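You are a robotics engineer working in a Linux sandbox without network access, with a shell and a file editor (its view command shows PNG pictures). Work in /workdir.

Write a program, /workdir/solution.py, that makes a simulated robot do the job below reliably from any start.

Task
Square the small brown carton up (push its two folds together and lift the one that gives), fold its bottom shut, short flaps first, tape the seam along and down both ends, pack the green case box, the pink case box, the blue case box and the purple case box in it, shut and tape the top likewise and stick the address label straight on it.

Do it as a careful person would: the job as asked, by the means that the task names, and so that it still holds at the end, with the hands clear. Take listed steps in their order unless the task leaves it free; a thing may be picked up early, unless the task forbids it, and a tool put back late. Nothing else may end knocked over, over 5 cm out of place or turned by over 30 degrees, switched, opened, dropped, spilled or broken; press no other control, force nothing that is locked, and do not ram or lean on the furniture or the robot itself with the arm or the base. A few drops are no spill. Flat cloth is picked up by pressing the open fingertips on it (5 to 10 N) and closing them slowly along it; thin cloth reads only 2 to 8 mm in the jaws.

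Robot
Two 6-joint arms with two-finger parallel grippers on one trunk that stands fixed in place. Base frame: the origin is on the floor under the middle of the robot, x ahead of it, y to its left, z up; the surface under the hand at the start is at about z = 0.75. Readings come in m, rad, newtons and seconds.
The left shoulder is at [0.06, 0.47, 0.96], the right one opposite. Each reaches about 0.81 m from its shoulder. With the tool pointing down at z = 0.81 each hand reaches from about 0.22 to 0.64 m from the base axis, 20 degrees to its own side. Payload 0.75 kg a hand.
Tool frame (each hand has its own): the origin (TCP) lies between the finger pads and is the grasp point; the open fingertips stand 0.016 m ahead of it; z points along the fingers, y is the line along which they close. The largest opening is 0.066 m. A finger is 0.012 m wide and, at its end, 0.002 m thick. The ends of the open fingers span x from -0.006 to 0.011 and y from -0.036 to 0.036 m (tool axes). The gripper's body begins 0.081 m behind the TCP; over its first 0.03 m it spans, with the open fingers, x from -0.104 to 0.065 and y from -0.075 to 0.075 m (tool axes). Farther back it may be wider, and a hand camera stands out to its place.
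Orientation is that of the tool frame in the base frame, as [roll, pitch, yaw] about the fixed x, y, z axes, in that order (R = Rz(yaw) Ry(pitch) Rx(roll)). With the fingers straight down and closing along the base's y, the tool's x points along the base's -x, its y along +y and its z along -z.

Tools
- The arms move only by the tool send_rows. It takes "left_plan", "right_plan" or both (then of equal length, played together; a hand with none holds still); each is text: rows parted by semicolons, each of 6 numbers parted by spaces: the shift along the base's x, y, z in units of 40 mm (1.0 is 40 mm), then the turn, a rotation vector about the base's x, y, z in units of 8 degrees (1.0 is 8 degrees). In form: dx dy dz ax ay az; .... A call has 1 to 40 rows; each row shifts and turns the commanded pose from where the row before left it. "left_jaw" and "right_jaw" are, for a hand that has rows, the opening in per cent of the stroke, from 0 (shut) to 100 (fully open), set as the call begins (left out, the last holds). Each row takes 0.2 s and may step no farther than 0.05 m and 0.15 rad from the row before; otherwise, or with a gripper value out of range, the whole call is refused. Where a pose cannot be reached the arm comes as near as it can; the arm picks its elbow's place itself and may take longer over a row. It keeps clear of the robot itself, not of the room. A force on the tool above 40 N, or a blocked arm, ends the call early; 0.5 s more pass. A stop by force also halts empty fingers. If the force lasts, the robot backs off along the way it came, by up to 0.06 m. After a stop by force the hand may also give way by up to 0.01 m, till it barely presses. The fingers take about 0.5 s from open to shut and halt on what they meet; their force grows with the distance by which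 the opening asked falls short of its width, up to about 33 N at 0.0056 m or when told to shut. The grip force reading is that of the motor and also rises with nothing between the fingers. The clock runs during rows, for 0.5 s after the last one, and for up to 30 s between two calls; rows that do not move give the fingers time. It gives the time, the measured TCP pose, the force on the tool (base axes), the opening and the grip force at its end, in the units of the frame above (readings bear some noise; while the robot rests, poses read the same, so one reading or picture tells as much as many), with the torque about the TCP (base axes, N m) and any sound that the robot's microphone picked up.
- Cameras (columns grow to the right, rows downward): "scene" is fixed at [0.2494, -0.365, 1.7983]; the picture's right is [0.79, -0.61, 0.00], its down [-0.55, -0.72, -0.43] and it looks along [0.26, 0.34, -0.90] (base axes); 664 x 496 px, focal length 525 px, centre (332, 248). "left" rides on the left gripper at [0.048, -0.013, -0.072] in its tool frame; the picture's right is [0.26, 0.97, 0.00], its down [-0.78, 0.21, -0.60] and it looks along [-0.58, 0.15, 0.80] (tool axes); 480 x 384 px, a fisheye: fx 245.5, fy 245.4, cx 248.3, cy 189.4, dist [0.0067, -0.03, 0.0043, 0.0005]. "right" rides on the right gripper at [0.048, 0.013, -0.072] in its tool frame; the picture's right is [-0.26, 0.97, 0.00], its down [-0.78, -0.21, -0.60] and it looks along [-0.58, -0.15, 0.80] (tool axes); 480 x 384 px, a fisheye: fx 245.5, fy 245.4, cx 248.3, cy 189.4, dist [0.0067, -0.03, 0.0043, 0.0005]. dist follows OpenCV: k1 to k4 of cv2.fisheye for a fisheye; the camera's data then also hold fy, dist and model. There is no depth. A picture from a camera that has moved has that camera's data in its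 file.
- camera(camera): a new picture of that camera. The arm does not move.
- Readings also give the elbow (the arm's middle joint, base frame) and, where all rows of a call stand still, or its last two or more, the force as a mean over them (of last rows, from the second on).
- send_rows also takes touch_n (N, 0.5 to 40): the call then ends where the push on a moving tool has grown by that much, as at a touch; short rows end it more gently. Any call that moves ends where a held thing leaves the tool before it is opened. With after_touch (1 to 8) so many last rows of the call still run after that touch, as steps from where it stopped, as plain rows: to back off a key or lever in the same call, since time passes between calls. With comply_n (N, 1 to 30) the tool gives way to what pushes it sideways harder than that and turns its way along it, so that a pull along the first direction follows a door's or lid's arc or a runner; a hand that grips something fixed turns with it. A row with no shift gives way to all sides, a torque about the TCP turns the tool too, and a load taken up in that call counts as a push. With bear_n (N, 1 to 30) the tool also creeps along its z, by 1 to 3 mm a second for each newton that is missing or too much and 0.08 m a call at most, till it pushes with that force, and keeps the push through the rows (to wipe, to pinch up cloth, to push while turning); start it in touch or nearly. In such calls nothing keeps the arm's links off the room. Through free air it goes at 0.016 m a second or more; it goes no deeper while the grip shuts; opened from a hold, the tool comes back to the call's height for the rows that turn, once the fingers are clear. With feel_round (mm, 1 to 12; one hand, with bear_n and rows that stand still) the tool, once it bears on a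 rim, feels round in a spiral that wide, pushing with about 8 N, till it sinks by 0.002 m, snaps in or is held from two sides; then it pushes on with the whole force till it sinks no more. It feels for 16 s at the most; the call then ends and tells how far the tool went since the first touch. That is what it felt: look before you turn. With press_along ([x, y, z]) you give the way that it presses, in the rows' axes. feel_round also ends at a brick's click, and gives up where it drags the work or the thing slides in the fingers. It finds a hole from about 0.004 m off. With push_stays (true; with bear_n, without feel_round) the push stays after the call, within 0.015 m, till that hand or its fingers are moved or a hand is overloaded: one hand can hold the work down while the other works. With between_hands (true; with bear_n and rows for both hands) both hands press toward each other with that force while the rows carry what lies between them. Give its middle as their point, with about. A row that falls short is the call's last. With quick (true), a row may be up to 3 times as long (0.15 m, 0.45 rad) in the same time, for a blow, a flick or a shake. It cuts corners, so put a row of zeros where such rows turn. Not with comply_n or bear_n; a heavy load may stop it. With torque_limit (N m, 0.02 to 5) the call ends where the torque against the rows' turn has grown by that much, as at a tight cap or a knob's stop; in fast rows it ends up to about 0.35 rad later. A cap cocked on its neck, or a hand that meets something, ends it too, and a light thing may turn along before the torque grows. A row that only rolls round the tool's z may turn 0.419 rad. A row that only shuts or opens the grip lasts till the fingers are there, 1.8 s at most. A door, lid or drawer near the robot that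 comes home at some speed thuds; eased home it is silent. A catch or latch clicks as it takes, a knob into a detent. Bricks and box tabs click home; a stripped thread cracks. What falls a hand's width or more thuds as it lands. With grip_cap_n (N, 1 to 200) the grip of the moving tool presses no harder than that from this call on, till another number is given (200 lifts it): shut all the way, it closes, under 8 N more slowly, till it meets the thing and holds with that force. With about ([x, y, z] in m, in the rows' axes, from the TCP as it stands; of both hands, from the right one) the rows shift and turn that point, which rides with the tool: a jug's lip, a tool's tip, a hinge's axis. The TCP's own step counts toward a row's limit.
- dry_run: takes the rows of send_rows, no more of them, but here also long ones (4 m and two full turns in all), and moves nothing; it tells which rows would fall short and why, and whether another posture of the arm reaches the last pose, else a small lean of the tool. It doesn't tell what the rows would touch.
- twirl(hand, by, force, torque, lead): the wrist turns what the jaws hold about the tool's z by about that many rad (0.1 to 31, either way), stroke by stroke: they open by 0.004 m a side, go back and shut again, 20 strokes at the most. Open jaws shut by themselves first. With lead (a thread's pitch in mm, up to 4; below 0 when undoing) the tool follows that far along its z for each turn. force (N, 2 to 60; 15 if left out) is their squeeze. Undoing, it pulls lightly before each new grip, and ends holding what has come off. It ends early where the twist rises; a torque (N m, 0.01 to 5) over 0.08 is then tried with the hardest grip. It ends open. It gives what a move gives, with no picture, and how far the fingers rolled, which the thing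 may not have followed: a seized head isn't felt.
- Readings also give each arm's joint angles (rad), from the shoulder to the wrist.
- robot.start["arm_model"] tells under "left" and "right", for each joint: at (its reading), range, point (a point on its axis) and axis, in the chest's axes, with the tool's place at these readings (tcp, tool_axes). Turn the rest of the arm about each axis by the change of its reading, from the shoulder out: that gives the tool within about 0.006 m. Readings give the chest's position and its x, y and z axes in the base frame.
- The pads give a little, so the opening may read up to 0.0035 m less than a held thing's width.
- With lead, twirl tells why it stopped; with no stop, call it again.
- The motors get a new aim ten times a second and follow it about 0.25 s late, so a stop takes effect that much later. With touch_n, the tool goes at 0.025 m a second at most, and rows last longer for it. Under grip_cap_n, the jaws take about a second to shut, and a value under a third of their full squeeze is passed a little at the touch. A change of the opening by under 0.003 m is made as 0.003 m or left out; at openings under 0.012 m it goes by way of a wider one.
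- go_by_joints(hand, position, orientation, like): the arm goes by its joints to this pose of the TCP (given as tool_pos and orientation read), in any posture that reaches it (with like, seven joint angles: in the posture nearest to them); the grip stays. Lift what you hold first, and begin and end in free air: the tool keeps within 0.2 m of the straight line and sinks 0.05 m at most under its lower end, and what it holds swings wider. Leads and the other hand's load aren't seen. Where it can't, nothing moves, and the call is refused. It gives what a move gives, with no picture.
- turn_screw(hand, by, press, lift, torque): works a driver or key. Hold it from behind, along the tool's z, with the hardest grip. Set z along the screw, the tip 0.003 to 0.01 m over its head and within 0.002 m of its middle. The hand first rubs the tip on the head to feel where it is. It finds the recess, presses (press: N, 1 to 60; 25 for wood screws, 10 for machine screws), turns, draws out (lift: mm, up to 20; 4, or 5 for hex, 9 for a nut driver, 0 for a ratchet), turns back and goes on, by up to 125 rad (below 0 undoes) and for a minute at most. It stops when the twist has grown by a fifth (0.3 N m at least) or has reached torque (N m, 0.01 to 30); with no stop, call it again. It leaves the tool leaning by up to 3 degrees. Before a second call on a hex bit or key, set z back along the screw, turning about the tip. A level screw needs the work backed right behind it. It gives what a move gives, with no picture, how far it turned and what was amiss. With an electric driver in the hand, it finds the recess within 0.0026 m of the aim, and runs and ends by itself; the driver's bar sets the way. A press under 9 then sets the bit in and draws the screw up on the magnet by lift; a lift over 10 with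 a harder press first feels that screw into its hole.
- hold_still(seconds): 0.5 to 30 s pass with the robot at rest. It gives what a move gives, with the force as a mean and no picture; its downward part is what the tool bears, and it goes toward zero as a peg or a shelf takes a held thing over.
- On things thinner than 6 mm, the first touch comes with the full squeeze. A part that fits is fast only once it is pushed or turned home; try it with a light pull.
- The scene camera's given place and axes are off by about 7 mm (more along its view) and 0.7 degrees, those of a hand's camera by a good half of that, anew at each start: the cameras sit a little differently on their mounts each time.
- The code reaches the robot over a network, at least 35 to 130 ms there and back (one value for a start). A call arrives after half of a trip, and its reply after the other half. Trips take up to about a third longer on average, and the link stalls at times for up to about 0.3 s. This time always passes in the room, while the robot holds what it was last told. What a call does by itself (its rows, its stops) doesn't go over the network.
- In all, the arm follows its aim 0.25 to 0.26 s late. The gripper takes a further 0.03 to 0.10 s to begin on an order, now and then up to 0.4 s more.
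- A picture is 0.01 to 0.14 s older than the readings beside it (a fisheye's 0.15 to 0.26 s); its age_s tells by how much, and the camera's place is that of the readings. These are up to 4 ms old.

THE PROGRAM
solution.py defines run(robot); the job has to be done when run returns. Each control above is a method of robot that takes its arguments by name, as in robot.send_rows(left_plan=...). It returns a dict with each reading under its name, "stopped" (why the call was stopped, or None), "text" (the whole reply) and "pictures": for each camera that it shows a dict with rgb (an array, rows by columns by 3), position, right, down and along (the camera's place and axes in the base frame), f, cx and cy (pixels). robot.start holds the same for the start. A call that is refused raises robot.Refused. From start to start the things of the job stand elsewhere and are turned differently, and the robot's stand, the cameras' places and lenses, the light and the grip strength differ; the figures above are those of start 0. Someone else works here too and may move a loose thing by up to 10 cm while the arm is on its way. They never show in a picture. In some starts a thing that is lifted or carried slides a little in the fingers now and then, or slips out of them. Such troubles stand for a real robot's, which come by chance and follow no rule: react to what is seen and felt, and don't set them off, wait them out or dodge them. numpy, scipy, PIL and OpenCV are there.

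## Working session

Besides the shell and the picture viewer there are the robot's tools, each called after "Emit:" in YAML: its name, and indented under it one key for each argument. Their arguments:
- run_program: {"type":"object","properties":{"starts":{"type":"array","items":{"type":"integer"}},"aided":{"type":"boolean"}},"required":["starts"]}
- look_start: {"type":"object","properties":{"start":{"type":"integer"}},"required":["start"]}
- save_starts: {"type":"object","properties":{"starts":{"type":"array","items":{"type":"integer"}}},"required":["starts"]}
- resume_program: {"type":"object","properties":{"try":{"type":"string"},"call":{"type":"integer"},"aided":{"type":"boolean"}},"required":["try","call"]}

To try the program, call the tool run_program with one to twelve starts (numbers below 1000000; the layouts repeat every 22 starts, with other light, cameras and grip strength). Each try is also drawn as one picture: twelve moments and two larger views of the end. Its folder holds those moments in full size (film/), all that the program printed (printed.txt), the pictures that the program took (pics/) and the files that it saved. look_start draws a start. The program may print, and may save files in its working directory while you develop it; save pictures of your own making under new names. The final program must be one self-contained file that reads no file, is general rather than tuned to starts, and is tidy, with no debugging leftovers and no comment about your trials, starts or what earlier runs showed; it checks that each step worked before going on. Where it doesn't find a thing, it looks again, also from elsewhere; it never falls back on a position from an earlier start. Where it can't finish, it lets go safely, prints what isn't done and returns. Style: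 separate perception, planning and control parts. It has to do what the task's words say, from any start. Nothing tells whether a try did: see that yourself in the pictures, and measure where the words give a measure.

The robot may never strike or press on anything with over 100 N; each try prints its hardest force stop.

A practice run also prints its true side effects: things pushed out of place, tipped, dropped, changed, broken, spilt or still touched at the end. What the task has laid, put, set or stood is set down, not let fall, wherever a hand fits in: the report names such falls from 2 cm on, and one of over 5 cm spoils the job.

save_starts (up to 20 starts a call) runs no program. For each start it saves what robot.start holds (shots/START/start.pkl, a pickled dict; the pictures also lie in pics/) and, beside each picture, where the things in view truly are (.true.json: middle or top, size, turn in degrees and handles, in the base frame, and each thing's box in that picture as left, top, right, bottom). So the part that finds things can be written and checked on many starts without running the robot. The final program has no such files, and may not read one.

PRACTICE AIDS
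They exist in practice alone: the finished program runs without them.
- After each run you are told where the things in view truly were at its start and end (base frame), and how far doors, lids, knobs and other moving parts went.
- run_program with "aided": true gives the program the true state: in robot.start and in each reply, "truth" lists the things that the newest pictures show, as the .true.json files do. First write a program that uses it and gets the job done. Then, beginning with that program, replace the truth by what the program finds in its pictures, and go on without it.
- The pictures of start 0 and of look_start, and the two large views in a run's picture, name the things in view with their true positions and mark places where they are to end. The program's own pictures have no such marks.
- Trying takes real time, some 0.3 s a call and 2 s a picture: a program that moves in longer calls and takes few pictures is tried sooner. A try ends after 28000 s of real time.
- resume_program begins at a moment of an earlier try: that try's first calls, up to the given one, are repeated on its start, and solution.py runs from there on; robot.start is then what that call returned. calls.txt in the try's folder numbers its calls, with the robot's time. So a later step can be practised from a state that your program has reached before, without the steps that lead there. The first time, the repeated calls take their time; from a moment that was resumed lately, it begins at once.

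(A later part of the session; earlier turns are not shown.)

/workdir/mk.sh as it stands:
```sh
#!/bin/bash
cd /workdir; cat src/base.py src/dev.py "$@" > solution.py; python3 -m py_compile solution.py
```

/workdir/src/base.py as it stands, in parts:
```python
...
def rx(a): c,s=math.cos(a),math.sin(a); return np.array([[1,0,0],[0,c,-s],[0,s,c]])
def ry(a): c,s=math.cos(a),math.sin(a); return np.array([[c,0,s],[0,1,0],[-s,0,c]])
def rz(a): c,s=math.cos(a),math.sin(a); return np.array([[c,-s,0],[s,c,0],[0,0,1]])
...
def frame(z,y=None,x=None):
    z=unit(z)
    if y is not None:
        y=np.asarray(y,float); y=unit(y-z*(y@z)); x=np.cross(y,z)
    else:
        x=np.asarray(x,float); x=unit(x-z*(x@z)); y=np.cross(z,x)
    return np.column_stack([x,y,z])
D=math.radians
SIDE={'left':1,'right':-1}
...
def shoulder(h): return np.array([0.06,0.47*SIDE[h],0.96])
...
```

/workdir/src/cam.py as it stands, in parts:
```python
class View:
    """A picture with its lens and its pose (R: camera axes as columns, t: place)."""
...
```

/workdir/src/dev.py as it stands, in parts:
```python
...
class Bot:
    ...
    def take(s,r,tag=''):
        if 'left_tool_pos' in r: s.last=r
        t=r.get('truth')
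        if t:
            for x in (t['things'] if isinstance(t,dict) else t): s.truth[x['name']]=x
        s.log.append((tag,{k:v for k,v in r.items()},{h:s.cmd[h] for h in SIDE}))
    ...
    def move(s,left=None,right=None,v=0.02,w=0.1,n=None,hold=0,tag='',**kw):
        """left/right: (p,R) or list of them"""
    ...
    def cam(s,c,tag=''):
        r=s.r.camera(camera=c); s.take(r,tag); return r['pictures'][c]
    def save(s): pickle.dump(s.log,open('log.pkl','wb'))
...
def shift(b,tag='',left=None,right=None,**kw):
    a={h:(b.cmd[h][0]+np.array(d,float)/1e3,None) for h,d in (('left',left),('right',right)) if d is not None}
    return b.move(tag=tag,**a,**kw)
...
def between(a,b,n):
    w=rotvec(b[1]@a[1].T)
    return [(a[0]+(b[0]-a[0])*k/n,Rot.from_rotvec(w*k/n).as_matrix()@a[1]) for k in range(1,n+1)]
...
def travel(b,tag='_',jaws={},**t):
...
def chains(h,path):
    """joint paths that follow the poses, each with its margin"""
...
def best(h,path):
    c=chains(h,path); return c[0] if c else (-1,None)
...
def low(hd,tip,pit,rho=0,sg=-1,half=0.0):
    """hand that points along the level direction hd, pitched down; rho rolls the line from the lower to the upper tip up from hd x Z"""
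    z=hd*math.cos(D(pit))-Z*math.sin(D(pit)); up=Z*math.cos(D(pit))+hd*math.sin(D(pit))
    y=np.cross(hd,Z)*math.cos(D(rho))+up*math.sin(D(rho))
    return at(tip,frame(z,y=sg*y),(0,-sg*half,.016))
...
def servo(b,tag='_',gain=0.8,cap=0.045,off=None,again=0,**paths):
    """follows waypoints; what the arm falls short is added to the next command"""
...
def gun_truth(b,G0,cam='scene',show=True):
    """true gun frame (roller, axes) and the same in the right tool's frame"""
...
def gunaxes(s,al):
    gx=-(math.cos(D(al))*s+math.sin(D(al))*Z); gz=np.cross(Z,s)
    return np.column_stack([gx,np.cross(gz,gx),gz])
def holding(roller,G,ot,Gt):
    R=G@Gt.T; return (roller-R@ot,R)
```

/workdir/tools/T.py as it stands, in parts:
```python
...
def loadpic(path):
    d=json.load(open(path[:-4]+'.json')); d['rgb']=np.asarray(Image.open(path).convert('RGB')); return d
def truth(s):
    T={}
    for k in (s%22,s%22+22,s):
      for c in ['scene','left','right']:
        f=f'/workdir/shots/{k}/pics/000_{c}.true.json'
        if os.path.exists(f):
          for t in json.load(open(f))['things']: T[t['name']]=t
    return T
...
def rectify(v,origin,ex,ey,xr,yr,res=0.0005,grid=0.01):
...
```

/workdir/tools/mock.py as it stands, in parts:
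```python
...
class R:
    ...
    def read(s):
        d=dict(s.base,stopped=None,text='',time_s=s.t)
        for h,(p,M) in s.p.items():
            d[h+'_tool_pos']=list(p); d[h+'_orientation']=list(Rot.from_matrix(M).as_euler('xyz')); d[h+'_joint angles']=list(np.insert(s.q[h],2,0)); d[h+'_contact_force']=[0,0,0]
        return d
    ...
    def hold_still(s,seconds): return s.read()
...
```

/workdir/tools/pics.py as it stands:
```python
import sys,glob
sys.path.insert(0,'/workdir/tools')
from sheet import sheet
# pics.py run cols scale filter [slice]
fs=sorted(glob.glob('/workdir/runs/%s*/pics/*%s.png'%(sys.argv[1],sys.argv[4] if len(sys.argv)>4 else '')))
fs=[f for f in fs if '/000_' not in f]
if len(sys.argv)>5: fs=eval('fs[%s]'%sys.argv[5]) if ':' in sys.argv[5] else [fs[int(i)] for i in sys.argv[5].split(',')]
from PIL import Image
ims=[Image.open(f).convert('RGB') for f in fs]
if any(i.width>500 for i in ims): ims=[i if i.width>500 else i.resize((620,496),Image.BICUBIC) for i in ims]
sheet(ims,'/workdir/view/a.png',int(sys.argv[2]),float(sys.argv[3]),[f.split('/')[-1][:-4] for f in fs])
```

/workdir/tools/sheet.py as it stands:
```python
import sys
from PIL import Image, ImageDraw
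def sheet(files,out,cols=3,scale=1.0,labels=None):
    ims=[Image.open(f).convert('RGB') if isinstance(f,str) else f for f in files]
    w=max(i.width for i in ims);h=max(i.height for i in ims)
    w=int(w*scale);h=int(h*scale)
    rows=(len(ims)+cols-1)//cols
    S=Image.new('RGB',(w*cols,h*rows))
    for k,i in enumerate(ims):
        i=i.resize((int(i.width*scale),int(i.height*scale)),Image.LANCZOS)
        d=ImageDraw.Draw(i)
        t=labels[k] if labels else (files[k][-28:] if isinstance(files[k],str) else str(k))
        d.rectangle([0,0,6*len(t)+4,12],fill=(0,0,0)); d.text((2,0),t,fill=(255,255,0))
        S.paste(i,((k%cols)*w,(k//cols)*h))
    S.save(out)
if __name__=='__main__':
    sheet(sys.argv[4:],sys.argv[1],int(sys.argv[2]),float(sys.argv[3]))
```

Emit:
resume_program:
  try: "040_start1"
  call: 119
  aided: true

```text
start 1: the program ran to its end; ended at 195 s after 36 calls; force stops 0; side effects: order carton front bottom is still touched; order carton back bottom is still touched; picture: runs/041_start1/film.png
truly, at the start (base frame, m): green case box middle [0.346, 0.102, 0.769], turned -41.0 degrees; small brown carton inside top [0.435, -0.085, 0.838], turned -90.0 degrees; pink case box middle [0.376, 0.24, 0.769], turned 170.0 degrees; blue case box middle [0.487, 0.139, 0.769], turned 90.0 degrees; purple case box middle [0.692, -0.273, 0.769], turned -83.0 degrees; address label middle [0.625, 0.16, 0.825], turned -90.0 degrees; small brown carton back bottom flap middle [0.386, -0.255, 0.762], turned to 0.0 degrees (shut 90.0, open 0.0); small brown carton front bottom flap middle [0.386, -0.085, 0.752], turned to 0.0 degrees (shut 90.0, open 0.0); small brown carton back wall middle [0.48, -0.255, 0.762], turned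 to 178.0 degrees (shut 90.0, open 0.0); small brown carton left bottom flap middle [0.39, -0.05, 0.759], turned to 0.0 degrees (shut 90.0, open 0.0); small brown carton left wall middle [0.48, -0.05, 0.759], turned to 2.0 degrees (shut 90.0, open 0.0); small brown carton back top flap middle [0.574, -0.255, 0.762], turned to 0.0 degrees (shut 90.0, open 0.0); small brown carton front top flap middle [0.574, -0.085, 0.752], turned to 0.0 degrees (shut 90.0, open 0.0); small brown carton left top flap middle [0.57, -0.05, 0.759], turned to 0.0 degrees (shut 90.0, open 0.0); red tape gun middle [0.499, -0.503, 0.779], turned 5.0 degrees; label feeder middle [0.651, 0.16, 0.787], turned -90.0 degrees
truly, at the end (base frame, m): small brown carton middle [0.404, -0.156, 0.886], turned -60.0 degrees; green case box middle [0.346, 0.102, 0.769], turned -41.0 degrees; small brown carton inside top [0.479, -0.113, 0.93], turned -60.0 degrees; pink case box middle [0.376, 0.24, 0.769], turned 170.0 degrees; blue case box middle [0.487, 0.139, 0.769], turned 90.0 degrees; purple case box middle [0.691, -0.267, 0.769], turned -81.0 degrees; address label middle [0.625, 0.16, 0.825], turned -90.0 degrees; small brown carton left bottom flap middle [0.44, -0.045, 0.933], turned to 89.5 degrees (shut 90.0, open 0.0); small brown carton left wall middle [0.419, -0.008, 0.886], turned to 89.7 degrees (shut 90.0, open 0.0); small brown carton front bottom flap middle [0.441, -0.135, 0.946], turned to 77.1 degrees (shut 90.0, open 0.0); small brown carton back bottom flap middle [0.518, -0.092, 0.938], turned to 86.9 degrees (shut 90.0, open 0.0); small brown carton left top flap middle [0.418, -0.008, 0.796], turned to -0.0 degrees (shut 90.0, open 0.0); small brown carton back wall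 middle [0.555, -0.071, 0.885], turned to 90.3 degrees (shut 90.0, open 0.0); small brown carton right bottom flap middle [0.519, -0.181, 0.933], turned to 89.6 degrees (shut 90.0, open 0.0); small brown carton front top flap middle [0.402, -0.157, 0.793], turned to -1.7 degrees (shut 90.0, open 0.0); small brown carton right wall middle [0.54, -0.219, 0.886], turned to 89.7 degrees (shut 90.0, open 0.0)
truly, parts that move: small brown carton back bottom flap turns from 90 (shut) to 0 (open) degrees: 0 at the start, 0 to 90.3 on the way, 86.9 at the end; small brown carton front bottom flap turns from 90 (shut) to 0 (open) degrees: 0 at the start, 0 to 90.3 on the way, 77.1 at the end; small brown carton back wall turns from 90 (shut) to 0 (open) degrees: 178 at the start, 89.5 to 178 on the way, 90.3 at the end; small brown carton left bottom flap turns from 90 (shut) to 0 (open) degrees: 0 at the start, 0 to 96 on the way, 89.5 at the end; small brown carton left wall turns from 90 (shut) to 0 (open) degrees: 2 at the start, 2 to 90.5 on the way, 89.7 at the end; small brown carton back top flap turns from 90 (shut) to 0 (open) degrees: 0 at the start, 0 to 14.3 on the way, 11.1 at the end; small brown carton front top flap turns from 90 (shut) to 0 (open) degrees: 0 at the start, -12 to 0 on the way, -1.7 at the end; small brown carton left top flap turns from 90 (shut) to 0 (open) degrees: 0 at the start, 0 to 0 on the way, -0 at the end
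togun  #1 t160 | R 462 -521 918 e(0 2 -11) r(0 2 1) F(9 -1 -1) g45.7 
grip   #6 t166 | R 462 -522 777 e(-6 1 -6) r(0 1 1) F(-5 1 4) g22.0 
   gun roller [ 647 -540  958] al 1 tilt 4 | in tool [-140  -36  116] swing 49 nod -0 roll 5 []
   gun roller [ 650 -541 1066] al 2 tilt 4 | in tool [-134  -34  123] swing 48 nod -0 roll -3 []
  STOP stopped in row 26 (right hand): the held thing left the tool; the commanded pose is now the measured one
toA    #11 t176 | R 597 -672 1266 e(0 0 0) r(0 0 0) F(1 0 -1) g0.0 
   gun not seen []
pre    #14 t182 | R err(-2 3 -1) off(8 0 -3) F(-10 -5 -4) g0
   gun not seen []
near   #17 t184 | R err(2 1 0) off(4 0 -3) F(5 2 4) g0
   gun not seen []
go     #19 t185 | R err(2 1 -2) off(4 0 -3) F(7 3 3) g0
   gun not seen []
go     #21 t186 | R err(1 2 -3) off(4 0 -3) F(7 4 3) g0
   gun not seen []
go     #23 t187 | R err(-3 2 -8) off(4 0 -3) F(-6 -4 -6) g0
   gun not seen []
go     #25 t189 | R err(-2 0 0) off(4 0 -3) F(-10 -9 -7) g0
   gun not seen []
go     #27 t190 | R err(-3 0 1) off(4 0 -3) F(-9 -10 -7) g0
   gun not seen []
go     #29 t191 | R err(-2 0 2) off(4 0 -3) F(-5 -8 -3) g0
   gun not seen []
go     #31 t193 | R err(-2 0 -1) off(4 0 -3) F(-8 -14 -6) g0
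   gun not seen []
go     #33 t194 | R err(9 -14 8) off(4 0 -3) F(-2 -21 -1) g0
   gun not seen []
```

View /workdir/runs/041_start1/film.png

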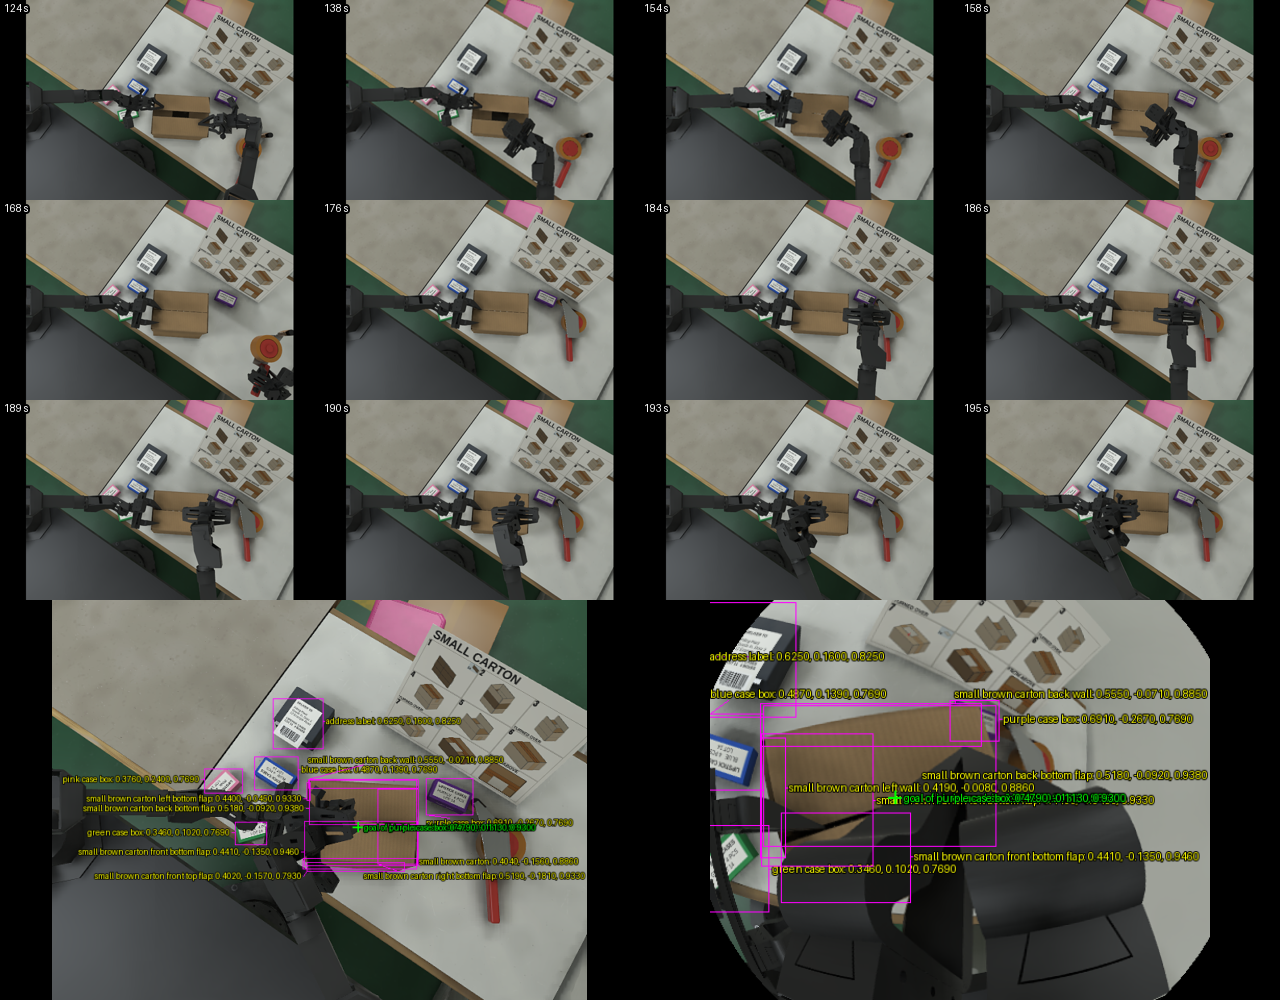

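```bash
cd /workdir
cat > exp/e26.py <<'EOF'
def run(robot):
    b=Bot(robot); G=rz(D(5)); o=np.array([0.499,-0.503,0.779])+G@[0.1415,-0.0505,0]
    for tau,gx in ((0,-0.182),(22,-0.178),(42,-0.172)):
        print('tau',tau)
        R=G@frame([math.sin(D(tau)),0,-math.cos(D(tau))],y=[0,1,0]); mid=o+G@[gx,0.0335,0]
        deep=(0.029-0.003-0.006*math.sin(D(tau)))/math.cos(D(tau))-0.016; p=mid+R[:,2]*deep
        travel(b,right=(p-R[:,2]*0.08+Z*0.03,R),jaws={'right':70})
        servo(b,'at',again=2,right=[(p-R[:,2]*0.05,R),(p-R[:,2]*0.02,R),(p,R)])
        b.move(right=(None,None),n=4,right_jaw=0,tag='grip')
        _,_,ot,Gt=gun_truth(b,G)
        shift(b,'_',None,[0,0,80],n=6); gun_truth(b,G)
        b.take(b.r.hold_still(seconds=8)); gun_truth(b,G); b.cam('right')
        o1=np.array([0.62,-0.44,0.87]); G1=G@rx(D(90))
        b.move(tag='up',w=0.1,right=between(b.cmd['right'],holding(o1,G1,ot,Gt),8)); gun_truth(b,G1)
        b.take(b.r.hold_still(seconds=8)); gun_truth(b,G1); b.cam('right')
        G2=gunaxes(-G[:,0],45); o2=np.array([0.55,-0.44,0.762])
        off=servo(b,'45',again=1,right=between(b.cmd['right'],holding(o2+Z*0.03,G2,ot,Gt),2)); gun_truth(b,G2)
        for dz in (0,-10,-20,-35):
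            servo(b,'dz%d'%dz,off=off,gain=0,right=holding(o2+Z*dz/1e3,G2,ot,Gt)); gun_truth(b,G2)
        b.cam('right')
        b.move(tag='_',right=[holding(o2+Z*0.06,G2,ot,Gt)]); g=gun_truth(b,G2)
        if b.last['right_finger_gap']<0.01: break
        b.move(tag='_',w=0.1,right=between(b.cmd['right'],holding(o+Z*0.12,G,ot,Gt),8)); _,_,ot,Gt=gun_truth(b,G)
        b.move(tag='_',right=holding(o+Z*0.002,G,ot,Gt)); b.move(tag='_',right=(None,None),n=3,right_jaw=70); shift(b,'_',None,[-30,0,90],n=4)
        o,G,_,_=gun_truth(b,G,show=False); G=rz(math.atan2(G[1,0],G[0,0]))
    b.save()
EOF
./mk.sh exp/e26.py; python3 tools/mock.py 009 0 | grep '!!\|rror'
```

```text
(no output)
```

```bash
cd /workdir && python3 - <<'EOF'
import json
for k in (1,23):
    for t in json.load(open(f'shots/{k}/pics/000_scene.true.json'))['things']:
        if 'gun' in t['name']: print(t)
EOF
```

```text
{'name': 'red tape gun', 'centre': [0.499, -0.503, 0.779], 'size': [0.307, 0.125, 0.058], 'yaw': 5.0, 'tilt': 0, 'foot_top_z': [0.75, 0.808], 'handles': [[0.407, -0.528, 0.779]], 'box': [518, 329, 614, 467]}
```

Emit:
run_program:
  starts: [23]
  aided: true

```text
start 23: the program crashed; ended at 106 s after 78 calls; force stops 0; side effects: none; picture: runs/042_start23/film.png
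truly, at the start (base frame, m): small brown carton middle [0.48, -0.085, 0.752], turned -90.0 degrees; green case box middle [0.346, 0.102, 0.769], turned -41.0 degrees; small brown carton inside top [0.435, -0.085, 0.838], turned -90.0 degrees; pink case box middle [0.376, 0.24, 0.769], turned 170.0 degrees; blue case box middle [0.487, 0.139, 0.769], turned 90.0 degrees; purple case box middle [0.692, -0.273, 0.769], turned -83.0 degrees; address label middle [0.625, 0.16, 0.825], turned -90.0 degrees; small brown carton left bottom flap middle [0.39, -0.05, 0.759], turned to 0.0 degrees (shut 90.0, open 0.0); small brown carton front bottom flap middle [0.386, -0.085, 0.752], turned to 0.0 degrees (shut 90.0, open 0.0); small brown carton back bottom flap middle [0.386, -0.255, 0.762], turned to 0.0 degrees (shut 90.0, open 0.0); small brown carton left wall middle [0.48, -0.05, 0.759], turned to 2.0 degrees (shut 90.0, open 0.0); label feeder middle [0.651, 0.16, 0.787], turned -90.0 degrees; small brown carton back wall middle [0.48, -0.255, 0.762], turned to 178.0 degrees (shut 90.0, open 0.0); small brown carton left top flap middle [0.57, -0.05, 0.759], turned to 0.0 degrees (shut 90.0, open 0.0); small brown carton front top flap middle [0.574, -0.085, 0.752], turned to 0.0 degrees (shut 90.0, open 0.0); small brown carton back top flap middle [0.574, -0.255, 0.762], turned to 0.0 degrees (shut 90.0, open 0.0)
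truly, at the end (base frame, m): small brown carton middle [0.48, -0.085, 0.752], turned -90.0 degrees; green case box middle [0.346, 0.102, 0.769], turned -41.0 degrees; small brown carton inside top [0.435, -0.085, 0.838], turned -90.0 degrees; pink case box middle [0.376, 0.24, 0.769], turned 170.0 degrees; blue case box middle [0.487, 0.139, 0.769], turned 90.0 degrees; purple case box middle [0.692, -0.273, 0.769], turned -83.0 degrees; address label middle [0.625, 0.16, 0.825], turned -90.0 degrees; red tape gun middle [0.5, -0.503, 0.779], turned 9.0 degrees; small brown carton right bottom flap middle [0.39, -0.29, 0.755], turned to -0.0 degrees (shut 90.0, open 0.0); small brown carton right wall middle [0.48, -0.29, 0.755], turned to 2.0 degrees (shut 90.0, open 0.0); small brown carton back bottom flap middle [0.386, -0.255, 0.762], turned to 0.0 degrees (shut 90.0, open 0.0); small brown carton back wall middle [0.48, -0.255, 0.762], turned to 178.0 degrees (shut 90.0, open 0.0); small brown carton right top flap middle [0.57, -0.29, 0.755], turned to 0.0 degrees (shut 90.0, open 0.0); small brown carton back top flap middle [0.574, -0.255, 0.761], turned to 0.4 degrees (shut 90.0, open 0.0); small brown carton left bottom flap middle [0.39, -0.05, 0.759], turned to 0.0 degrees (shut 90.0, open 0.0); label feeder middle [0.651, 0.16, 0.787], turned -90.0 degrees
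truly, parts that move: small brown carton left bottom flap turns from 90 (shut) to 0 (open) degrees: 0 at the start, 0 to 0 on the way, 0 at the end; small brown carton front bottom flap turns from 90 (shut) to 0 (open) degrees: 0 at the start, 0 to 0 on the way, 0 at the end; small brown carton back bottom flap turns from 90 (shut) to 0 (open) degrees: 0 at the start, 0 to 0 on the way, 0 at the end; small brown carton left wall turns from 90 (shut) to 0 (open) degrees: 2 at the start, 2 to 2 on the way, 2 at the end; small brown carton back wall turns from 90 (shut) to 0 (open) degrees: 178 at the start, 178 to 178 on the way, 178 at the end; small brown carton left top flap turns from 90 (shut) to 0 (open) degrees: 0 at the start, 0 to 0 on the way, 0 at the end; small brown carton front top flap turns from 90 (shut) to 0 (open) degrees: 0 at the start, 0 to 0 on the way, -0 at the end; small brown carton back top flap turns from 90 (shut) to 0 (open) degrees: 0 at the start, 0 to 0.4 on the way, 0.4 at the end
G=Rot.from_rotvec(least_squares(res,np.zeros(3)).x).as_matrix()@G0; o=np.array(t['centre'])+G@[0.1415,-0.0505,0]
                      ~~~~~~~~~~~~~^^^^^^^^^^^^^^^^^
    return func(*args, **kwargs)
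    result = trf(vector_fun.fun, vector_fun.jac, x0, f0, J0, lb, ub, ftol, xtol,
                 gtol, max_nfev, x_scale, loss_function, tr_solver,
                 tr_options.copy(), verbose, callback=callback_wrapped)
    return trf_no_bounds(
        fun, jac, x0, f0, J0, ftol, xtol, gtol, max_nfev, x_scale,
        loss_function, tr_solver, tr_options, verbose, callback=callback)
    f_new = fun(x_new)
    self._update_fun()
    ~~~~~~~~~~~~~~~~^^
    self.f = self.fun_wrapped(xp_copy(self.x))
             ~~~~~~~~~~~~~~~~^^^^^^^^^^^^^^^^^
    return np.atleast_1d(self.fun(x))
                         ~~~~~~~~^^^
    return self.f(x, *self.args, **self.kwargs)
           ~~~~~~^^^^^^^^^^^^^^^^^^^^^^^^^^^^^^
  File "solution.py", line 284, in res
    return np.r_[G@unit([-93.5,-17,0])-v,math.acos(G[2,2])-D(t['tilt']),0.5*math.hypot(G[0,0],G[1,0])*wrap(math.atan2(G[1,0],G[0,0])-D(t['yaw'])),0.01*w]
                                         ~~~~~~~~~^^^^^^^^
ValueError: math domain error
```

```bash
cd /workdir && cat runs/042_start23/printed.txt | head -70; python3 tools/pics.py 042 4 0.6 right
```

```text
tau 0
at     #6 t9 | R err(-1 0 1) off(2 1 -9) F(-5 -1 6) g46
grip   #7 t11 | R 460 -524 770 e(-2 -2 10) r(1 0 0) F(-7 -1 10) g22.0 
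   gun roller [ 645 -542  779] al -0 tilt 0 | in tool [-183  -36   -9] swing 90 nod -1 roll -0 []
   gun roller [ 633 -546  801] al 11 tilt 11 | in tool [-183  -41   13] swing 83 nod -2 roll 2 []
   gun roller [ 636 -542  788] al 17 tilt 18 | in tool [-184  -37   31] swing 76 nod -1 roll 7 []
up     #14 t25 | R 434 -448 903 e(-3 -1 0) r(0 2 0) F(0 0 -2) g21.7 
   gun roller [ 597 -348  862] al 4 tilt 88 | in tool [-172  -37   87] swing 57 nod -3 roll 2 []
   gun roller [ 597 -349  861] al 4 tilt 88 | in tool [-172  -38   85] swing 58 nod -3 roll 3 []
45     #21 t38 | R err(0 0 -1) off(4 0 14) F(-1 0 -9) g22
   gun roller [ 533 -377  789] al 46 tilt 106 | in tool [-177  -43   55] swing 68 nod -5 roll -1 []
dz0    #23 t39 | R err(0 0 17) off(4 0 14) F(-3 1 -1) g22
   gun roller [ 541 -378  780] al 44 tilt 105 | in tool [-177  -44   56] swing 68 nod -5 roll -2 []
dz-10  #25 t40 | R err(0 0 16) off(4 0 14) F(-6 2 0) g22
   gun roller [ 541 -379  770] al 44 tilt 105 | in tool [-177  -43   55] swing 69 nod -5 roll -2 []
dz-20  #27 t41 | R err(0 0 19) off(4 0 14) F(-8 3 4) g22
   gun roller [ 548 -380  767] al 42 tilt 104 | in tool [-179  -41   53] swing 69 nod -4 roll -2 []
dz-35  #29 t42 | R err(1 0 22) off(4 0 14) F(-8 2 6) g22
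   gun roller [ 565 -379  767] al 36 tilt 105 | in tool [-182  -24   52] swing 70 nod 1 roll -3 []
   gun roller [ 534 -385  806] al 46 tilt 107 | in tool [-180  -35   47] swing 71 nod -2 roll -4 []
   gun roller [ 630 -553  797] al 32 tilt 36 | in tool [-175  -48   75] swing 60 nod -5 roll 16 []
tau 22
at     #45 t61 | R err(2 0 2) off(5 2 -7) F(-6 0 12) g46
grip   #46 t63 | R 475 -524 773 e(-3 -2 8) r(1 0 0) F(-8 1 13) g26.0 
   gun roller [ 656 -543  779] al -0 tilt 0 | in tool [-168  -31   64] swing 67 nod 1 roll -0 []
   gun roller [ 646 -550  795] al 14 tilt 17 | in tool [-159  -42   88] swing 56 nod -2 roll 9 []
   gun roller [ 648 -551  793] al 15 tilt 17 | in tool [-155  -42   96] swing 55 nod -2 roll 7 []
up     #53 t78 | R 439 -449 904 e(-2 -3 0) r(0 1 0) F(2 -2 -1) g21.9 
   gun roller [ 620 -409  868] al 2 tilt 93 | in tool [-159  -29   97] swing 55 nod -0 roll -3 []
   gun roller [ 619 -408  865] al 3 tilt 93 | in tool [-160  -31   96] swing 55 nod -1 roll -2 []
45     #60 t90 | R err(0 -1 -1) off(6 2 14) F(-2 1 -10) g22
   gun roller [ 547 -400  795] al 45 tilt 102 | in tool [-148  -27  102] swing 53 nod -1 roll -3 []
dz0    #62 t91 | R err(3 -1 16) off(6 2 14) F(2 -2 -1) g22
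   gun roller [ 556 -402  784] al 43 tilt 100 | in tool [-150  -28  101] swing 53 nod -1 roll -2 []
dz-10  #64 t92 | R err(3 -1 15) off(6 2 14) F(2 -1 -1) g22
   gun roller [ 556 -402  773] al 43 tilt 100 | in tool [-150  -28  101] swing 53 nod -1 roll -2 []
dz-20  #66 t93 | R err(2 -1 16) off(6 2 14) F(2 -1 -1) g22
   gun roller [ 556 -403  764] al 43 tilt 100 | in tool [-151  -28  100] swing 53 nod -1 roll -3 []
dz-35  #68 t94 | R err(4 0 23) off(6 2 14) F(-2 -1 7) g22
   gun roller [ 567 -400  764] al 39 tilt 100 | in tool [-151  -25  101] swing 53 nod 0 roll -3 []
   gun roller [ 537 -399  808] al 47 tilt 103 | in tool [-149  -27  100] swing 53 nod -0 roll -2 []
   gun roller [ 642 -554  851] al 14 tilt 17 | in tool [-159  -40   89] swing 56 nod -2 roll 11 []
Traceback (most recent call last):
  File "solution.py", line 318, in run
    o,G,_,_=gun_truth(b,G,show=False); G=rz(math.atan2(G[1,0],G[0,0]))
            ~~~~~~~~~^^^^^^^^^^^^^^^^
  File "solution.py", line 285, in gun_truth
    G=Rot.from_rotvec(least_squares(res,np.zeros(3)).x).as_matrix()@G0; o=np.array(t['centre'])+G@[0.1415,-0.0505,0]
                      ~~~~~~~~~~~~~^^^^^^^^^^^^^^^^^
```

View /workdir/view/a.png

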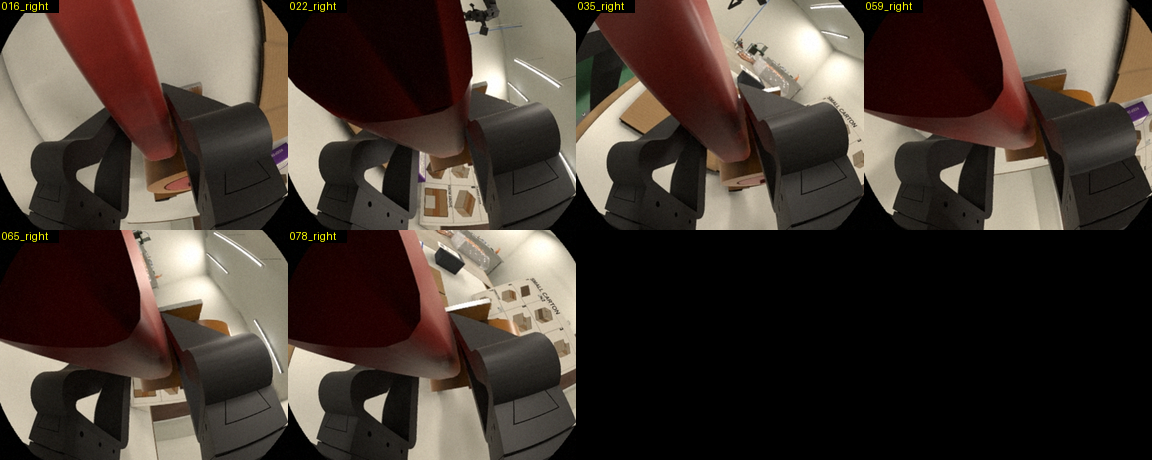

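```bash
cd /workdir
sed -i 's/math.acos(G\[2,2\])/math.acos(min(1,G[2,2]))/' src/dev.py
cat > /tmp/lay.py <<'EOF'
exec(open('/workdir/tools/T.py').read())
ims=[]
for s in range(22):
    v=View(loadpic(f'/workdir/shots/{s}/pics/000_scene.png'))
    im=rectify(v,[0,0,0.75],[0,-1,0],[1,0,0],(-0.6,0.8),(0.05,1.0),res=0.0035,grid=0)
    for x in (0.2,0.3,0.4,0.6,0.8): j=int((1.0-x)/0.0035); cv2.line(im,(0,j),(12,j),(255,0,0),1); cv2.line(im,(165,j),(177,j),(255,0,0),1); cv2.line(im,(222,j),(234,j),(255,0,0),1)
    ims.append(Image.fromarray(im))
sheet(ims,'/workdir/view/a.png',4,1.0,[str(s) for s in range(22)])
for s in range(22):
    T=truth(s); f=lambda k:(tuple(int(x*1e3) for x in T[k]['centre'][:2])+(int(T[k]['yaw']),)) if k in T else None
    print(s,'C',f('small brown carton'),'gun',f('red tape gun'),'lab',f('address label'),*[f(k+' case box') for k in ('green','pink','blue','purple')])
EOF
python3 /tmp/lay.py
```

```text
0 C (498, -56, -92) gun None lab (655, 100, -76) (535, 256, -120) (374, 186, 5) (501, 141, 14) (690, -155, 26)
1 C (480, -85, -90) gun (499, -503, 5) lab (625, 160, -90) (346, 102, -41) (376, 240, 170) (487, 139, 90) (692, -273, -83)
2 C None gun None lab (650, 155, -60) (392, 154, 98) (309, 292, 46) (506, 171, 63) (628, -281, 67)
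3 C (437, -69, -93) gun None lab (652, 243, -73) (385, 203, 4) (504, 169, -90) (620, 96, 49) (657, -251, 134)
4 C (423, -273, -83) gun (449, -653, 5) lab (611, 42, -78) (354, -101, -177) (322, 63, -89) (494, 13, -60) (634, -129, -96)
5 C (417, -56, -91) gun None lab (623, 223, -84) (323, 170, -17) (305, 282, -92) (470, 200, -138) (638, 110, 177)
6 C (480, -35, -90) gun None lab (625, 210, -90) (347, 157, 0) (393, 293, 163) (502, 210, -87) (699, -167, 71)
7 C (464, 7, -103) gun (499, -403, 5) lab (632, 248, -113) (406, 201, 83) (347, 336, -52) (530, 302, -90) (649, -229, 103)
8 C None gun None lab (601, 209, -69) (451, 189, -3) (299, 241, -93) (458, 324, 115) (654, -245, -114)
9 C (424, -52, -92) gun (449, -453, 5) lab (644, 190, -59) (452, 158, 160) (320, 205, -113) (462, 270, -177) (609, -240, -79)
10 C (494, -47, -98) gun (499, -453, 5) lab (607, 192, -71) (376, 189, -57) (411, 342, 22) (493, 157, -77) (672, -129, 75)
11 C (437, -79, -72) gun None lab (609, 129, -114) (424, 127, 76) (428, 249, 7) (560, 272, -70) (692, -267, 123)
12 C (468, -53, -100) gun (449, -453, 5) lab (654, 166, -104) (321, 163, 154) (347, 341, 16) (507, 170, -122) (644, -156, 162)
13 C (418, -82, -75) gun None lab (650, 98, -105) (511, 144, -108) (373, 130, -22) (533, 284, -180) (701, -221, -95)
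14 C (397, -79, -85) gun None lab (673, 134, -110) (372, 122, -8) (373, 234, -117) (524, 132, -166) (609, -181, 92)
15 C (411, -38, -85) gun None lab (647, 123, -58) (324, 158, -41) (325, 305, 165) (479, 199, -59) (632, -219, -74)
16 C None gun None lab (625, 110, -90) (390, 63, 2) (453, 234, -22) (534, 54, -83) (717, -238, 101)
17 C (424, -99, -95) gun (499, -503, 5) lab (595, 199, -118) (477, 99, 101) (351, 94, -13) (623, -92, 108) (674, -346, 163)
18 C (413, -51, -89) gun None lab (655, 132, -63) (315, 153, -59) (319, 289, 113) (426, 177, 79) (669, -143, -80)
19 C (430, -235, -90) gun None lab (575, 10, -90) (637, -144, -103) (326, 17, -121) (474, 44, -118) (651, -359, -3)
20 C None gun None lab (566, 77, -62) (603, -73, -84) (295, 65, 91) (377, 7, 85) (615, -221, -99)
21 C None gun None lab (624, 215, -100) (419, 154, -12) (450, 256, 90) (645, 72, 144) (649, -115, -88)
```

View /workdir/view/a.png

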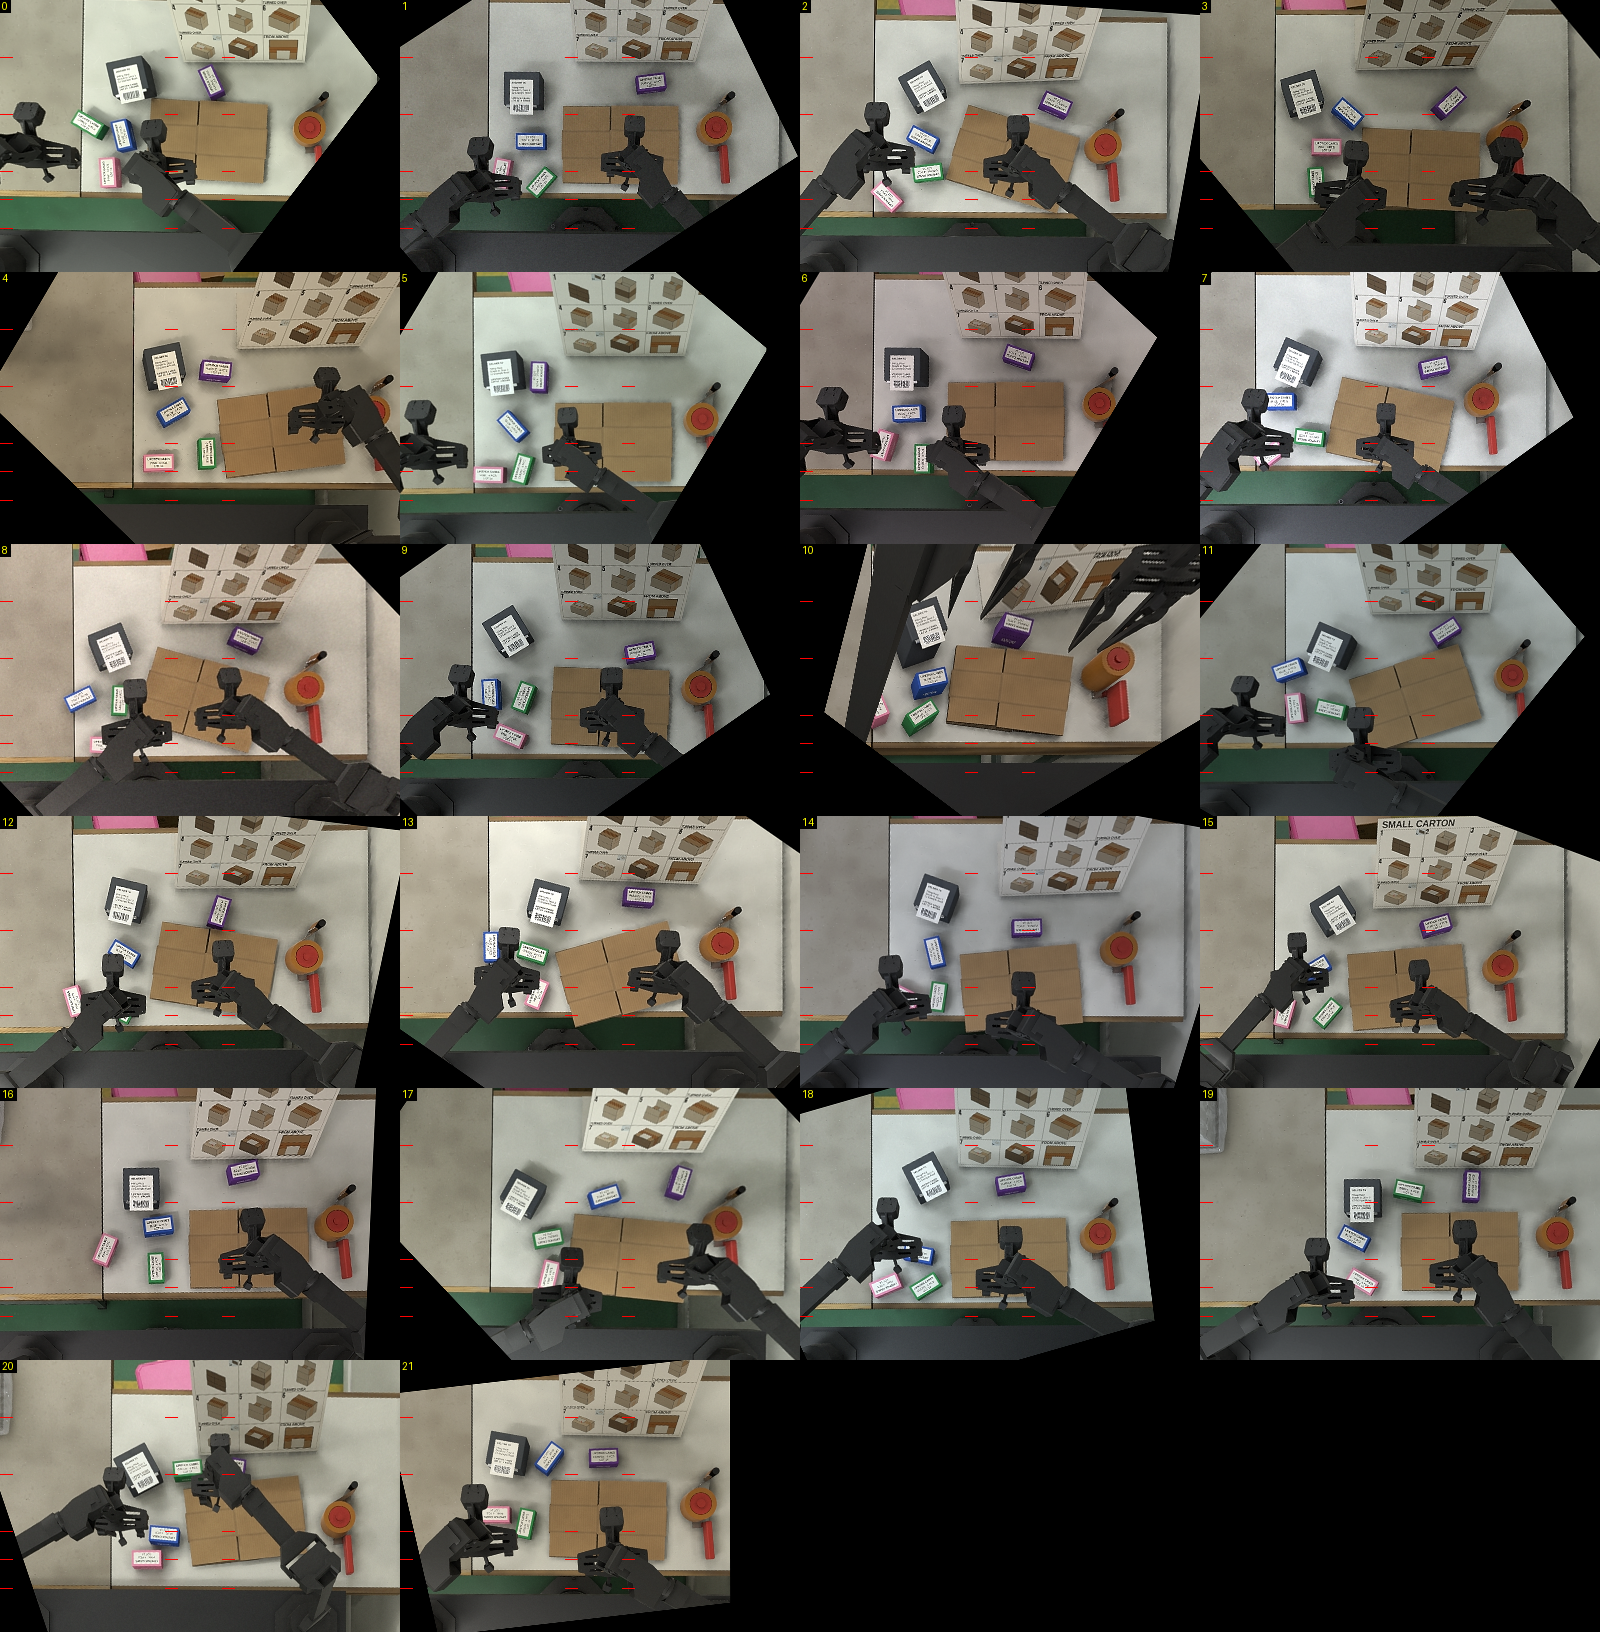

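```bash
cd /workdir && cat > /tmp/st.py <<'EOF'
exec(open('/workdir/tools/geo.py').read())
Gt=ry(D(-54))@np.column_stack([Z,Y,-X]); ot=np.array([-0.151,-0.030,0.100])
def reachm(h,path):
    return max(np.linalg.norm(p-0.2*R[:,2]-shoulder(h)) for p,R in path)
def ev(cx,cy,psi,top):
    s=rz(D(psi))@Y; n=np.cross(Z,s); P=lambda a,nn,z: np.array([cx,cy,top])+s*a/1e3+n*nn/1e3+Z*z/1e3
    gp=lambda a,z,al: holding(P(a,0,z),gunaxes(s,al),ot,Gt)
    path=[gp(*x) for x in ((-170,-50,78),(-135,-50,78),(-135,-25,70),(-135,0,60),(-120,12,50),(-60,12,45),(0,12,45),(60,12,42),(120,12,40),(135,0,35),(135,-50,30),(140,-50,45),(150,-50,60))]
    out=[]
    for m,Q in chains('right',path): out.append('%s m%2d q6 %4d..%4d'%('+' if Q[0,4]>0 else '-',np.degrees(m),np.degrees(Q[:,5]).min(),np.degrees(Q[:,5]).max()))
    def fork(h,a,r,z,p,rho,yaw):
        e=s*SIDE[h]; m=-n*SIDE[h]; return low(rz(D(yaw))@-e,P(0,0,z)+e*a/1e3+m*(0.085-r/1e3),p,180-rho,1,.034)
    f=[]
    for h,yaw in (('left',0),('right',-10)):
        p=[fork(h,*x,yaw) for x in ((165,44,20,30,25),(92,44,0,30,25),(92,44,0,30,60),(92,44,0,30,100))]
        m,Q=best(h,p); f.append('%s m%2d r%.2f q5 %s'%(h[0],np.degrees(m),reachm(h,p),int(np.degrees(Q[1,4])) if Q is not None else None))
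    return 'r%.2f %-44s'%(reachm('right',path),' '.join(out))+' | '.join(f)
for psi in (35,45,55,65):
  for cx,cy in ((0.42,-0.10),(0.42,-0.15),(0.42,-0.2),(0.45,-0.15),(0.45,-0.2)):
    for top in (0.938,0.858): print(psi,cx,cy,top,ev(cx,cy,psi,top))
EOF
python3 /tmp/st.py
```

```text
35 0.42 -0.1 0.938 r0.60                                             l m 0 r0.43 q5 -6 | r m31 r0.49 q5 84
35 0.42 -0.1 0.858 r0.59 - m 5 q6    1..  57                         l m12 r0.41 q5 -16 | r m33 r0.47 q5 78
35 0.42 -0.15 0.938 r0.56                                             l m-57 r0.47 q5 None | r m26 r0.48 q5 89
35 0.42 -0.15 0.858 r0.54                                             l m 8 r0.45 q5 -11 | r m33 r0.47 q5 82
35 0.42 -0.2 0.938 r0.51                                             l m-57 r0.51 q5 None | r m22 r0.49 q5 93
35 0.42 -0.2 0.858 r0.49                                             l m-57 r0.50 q5 None | r m29 r0.48 q5 86
35 0.45 -0.15 0.938 r0.56                                             l m 4 r0.48 q5 4 | r m24 r0.51 q5 91
35 0.45 -0.15 0.858 r0.54                                             l m-57 r0.47 q5 None | r m29 r0.50 q5 84
35 0.45 -0.2 0.938 r0.51                                             l m 2 r0.52 q5 8 | r m19 r0.52 q5 95
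35 0.45 -0.2 0.858 r0.49                                             l m 0 r0.51 q5 -2 | r m26 r0.50 q5 88
45 0.42 -0.1 0.938 r0.55                                             l m10 r0.43 q5 10 | r m19 r0.54 q5 95
45 0.42 -0.1 0.858 r0.53                                             l m17 r0.41 q5 19 | r m24 r0.53 q5 88
45 0.42 -0.15 0.938 r0.50                                             l m12 r0.47 q5 12 | r m16 r0.54 q5 98
45 0.42 -0.15 0.858 r0.48                                             l m16 r0.46 q5 17 | r m23 r0.53 q5 91
45 0.42 -0.2 0.938 r0.45                                             l m16 r0.51 q5 16 | r m11 r0.54 q5 102
45 0.42 -0.2 0.858 r0.43                                             l m16 r0.50 q5 16 | r m19 r0.53 q5 94
45 0.45 -0.15 0.938 r0.50                                             l m10 r0.48 q5 10 | r m12 r0.57 q5 101
45 0.45 -0.15 0.858 r0.48                                             l m12 r0.47 q5 13 | r m18 r0.56 q5 95
45 0.45 -0.2 0.938 r0.45                                             l m15 r0.53 q5 15 | r m 7 r0.57 q5 105
45 0.45 -0.2 0.858 r0.43                                             l m13 r0.51 q5 13 | r m15 r0.56 q5 98
55 0.42 -0.1 0.938 r0.48                                             l m24 r0.44 q5 24 | r m 4 r0.60 q5 106
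55 0.42 -0.1 0.858 r0.46                                             l m26 r0.43 q5 27 | r m 9 r0.59 q5 99
55 0.42 -0.15 0.938 r0.46                                             l m27 r0.48 q5 27 | r m 2 r0.59 q5 109
55 0.42 -0.15 0.858 r0.43                                             l m27 r0.47 q5 27 | r m10 r0.58 q5 101
55 0.42 -0.2 0.938 r0.45                                             l m30 r0.53 q5 30 | r m-57 r0.59 q5 None
55 0.42 -0.2 0.858 r0.42 + m 6 q6   61..  82 - m 6 q6 -118.. -97     l m25 r0.52 q5 28 | r m 7 r0.58 q5 104
55 0.45 -0.15 0.938 r0.49                                             l m24 r0.50 q5 24 | r m-57 r0.62 q5 None
55 0.45 -0.15 0.858 r0.45                                             l m24 r0.48 q5 24 | r m-57 r0.61 q5 None
55 0.45 -0.2 0.938 r0.48                                             l m28 r0.54 q5 28 | r m-57 r0.62 q5 None
55 0.45 -0.2 0.858 r0.44 + m 3 q6   61..  83 - m 3 q6 -118.. -96     l m23 r0.53 q5 26 | r m-57 r0.61 q5 None
65 0.42 -0.1 0.938 r0.51                                             l m38 r0.46 q5 38 | r m-57 r0.65 q5 None
65 0.42 -0.1 0.858 r0.48 + m 4 q6   45..  97 - m 4 q6 -134.. -82     l m37 r0.45 q5 37 | r m-57 r0.64 q5 None
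65 0.42 -0.15 0.938 r0.49                                             l m36 r0.51 q5 41 | r m-57 r0.64 q5 None
65 0.42 -0.15 0.858 r0.46                                             l m29 r0.50 q5 39 | r m-57 r0.63 q5 None
65 0.42 -0.2 0.938 r0.48                                             l m26 r0.56 q5 44 | r m-57 r0.63 q5 None
65 0.42 -0.2 0.858 r0.45                                             l m20 r0.55 q5 41 | r m-57 r0.62 q5 None
65 0.45 -0.15 0.938 r0.52                                             l m34 r0.52 q5 38 | r m-57 r0.67 q5 None
65 0.45 -0.15 0.858 r0.49 + m 3 q6   34..  87 - m 3 q6 -145.. -92     l m28 r0.51 q5 36 | r m-57 r0.66 q5 None
65 0.45 -0.2 0.938 r0.51                                             l m24 r0.56 q5 42 | r m-57 r0.66 q5 None
65 0.45 -0.2 0.858 r0.48                                             l m18 r0.55 q5 39 | r m-57 r0.65 q5 None
```

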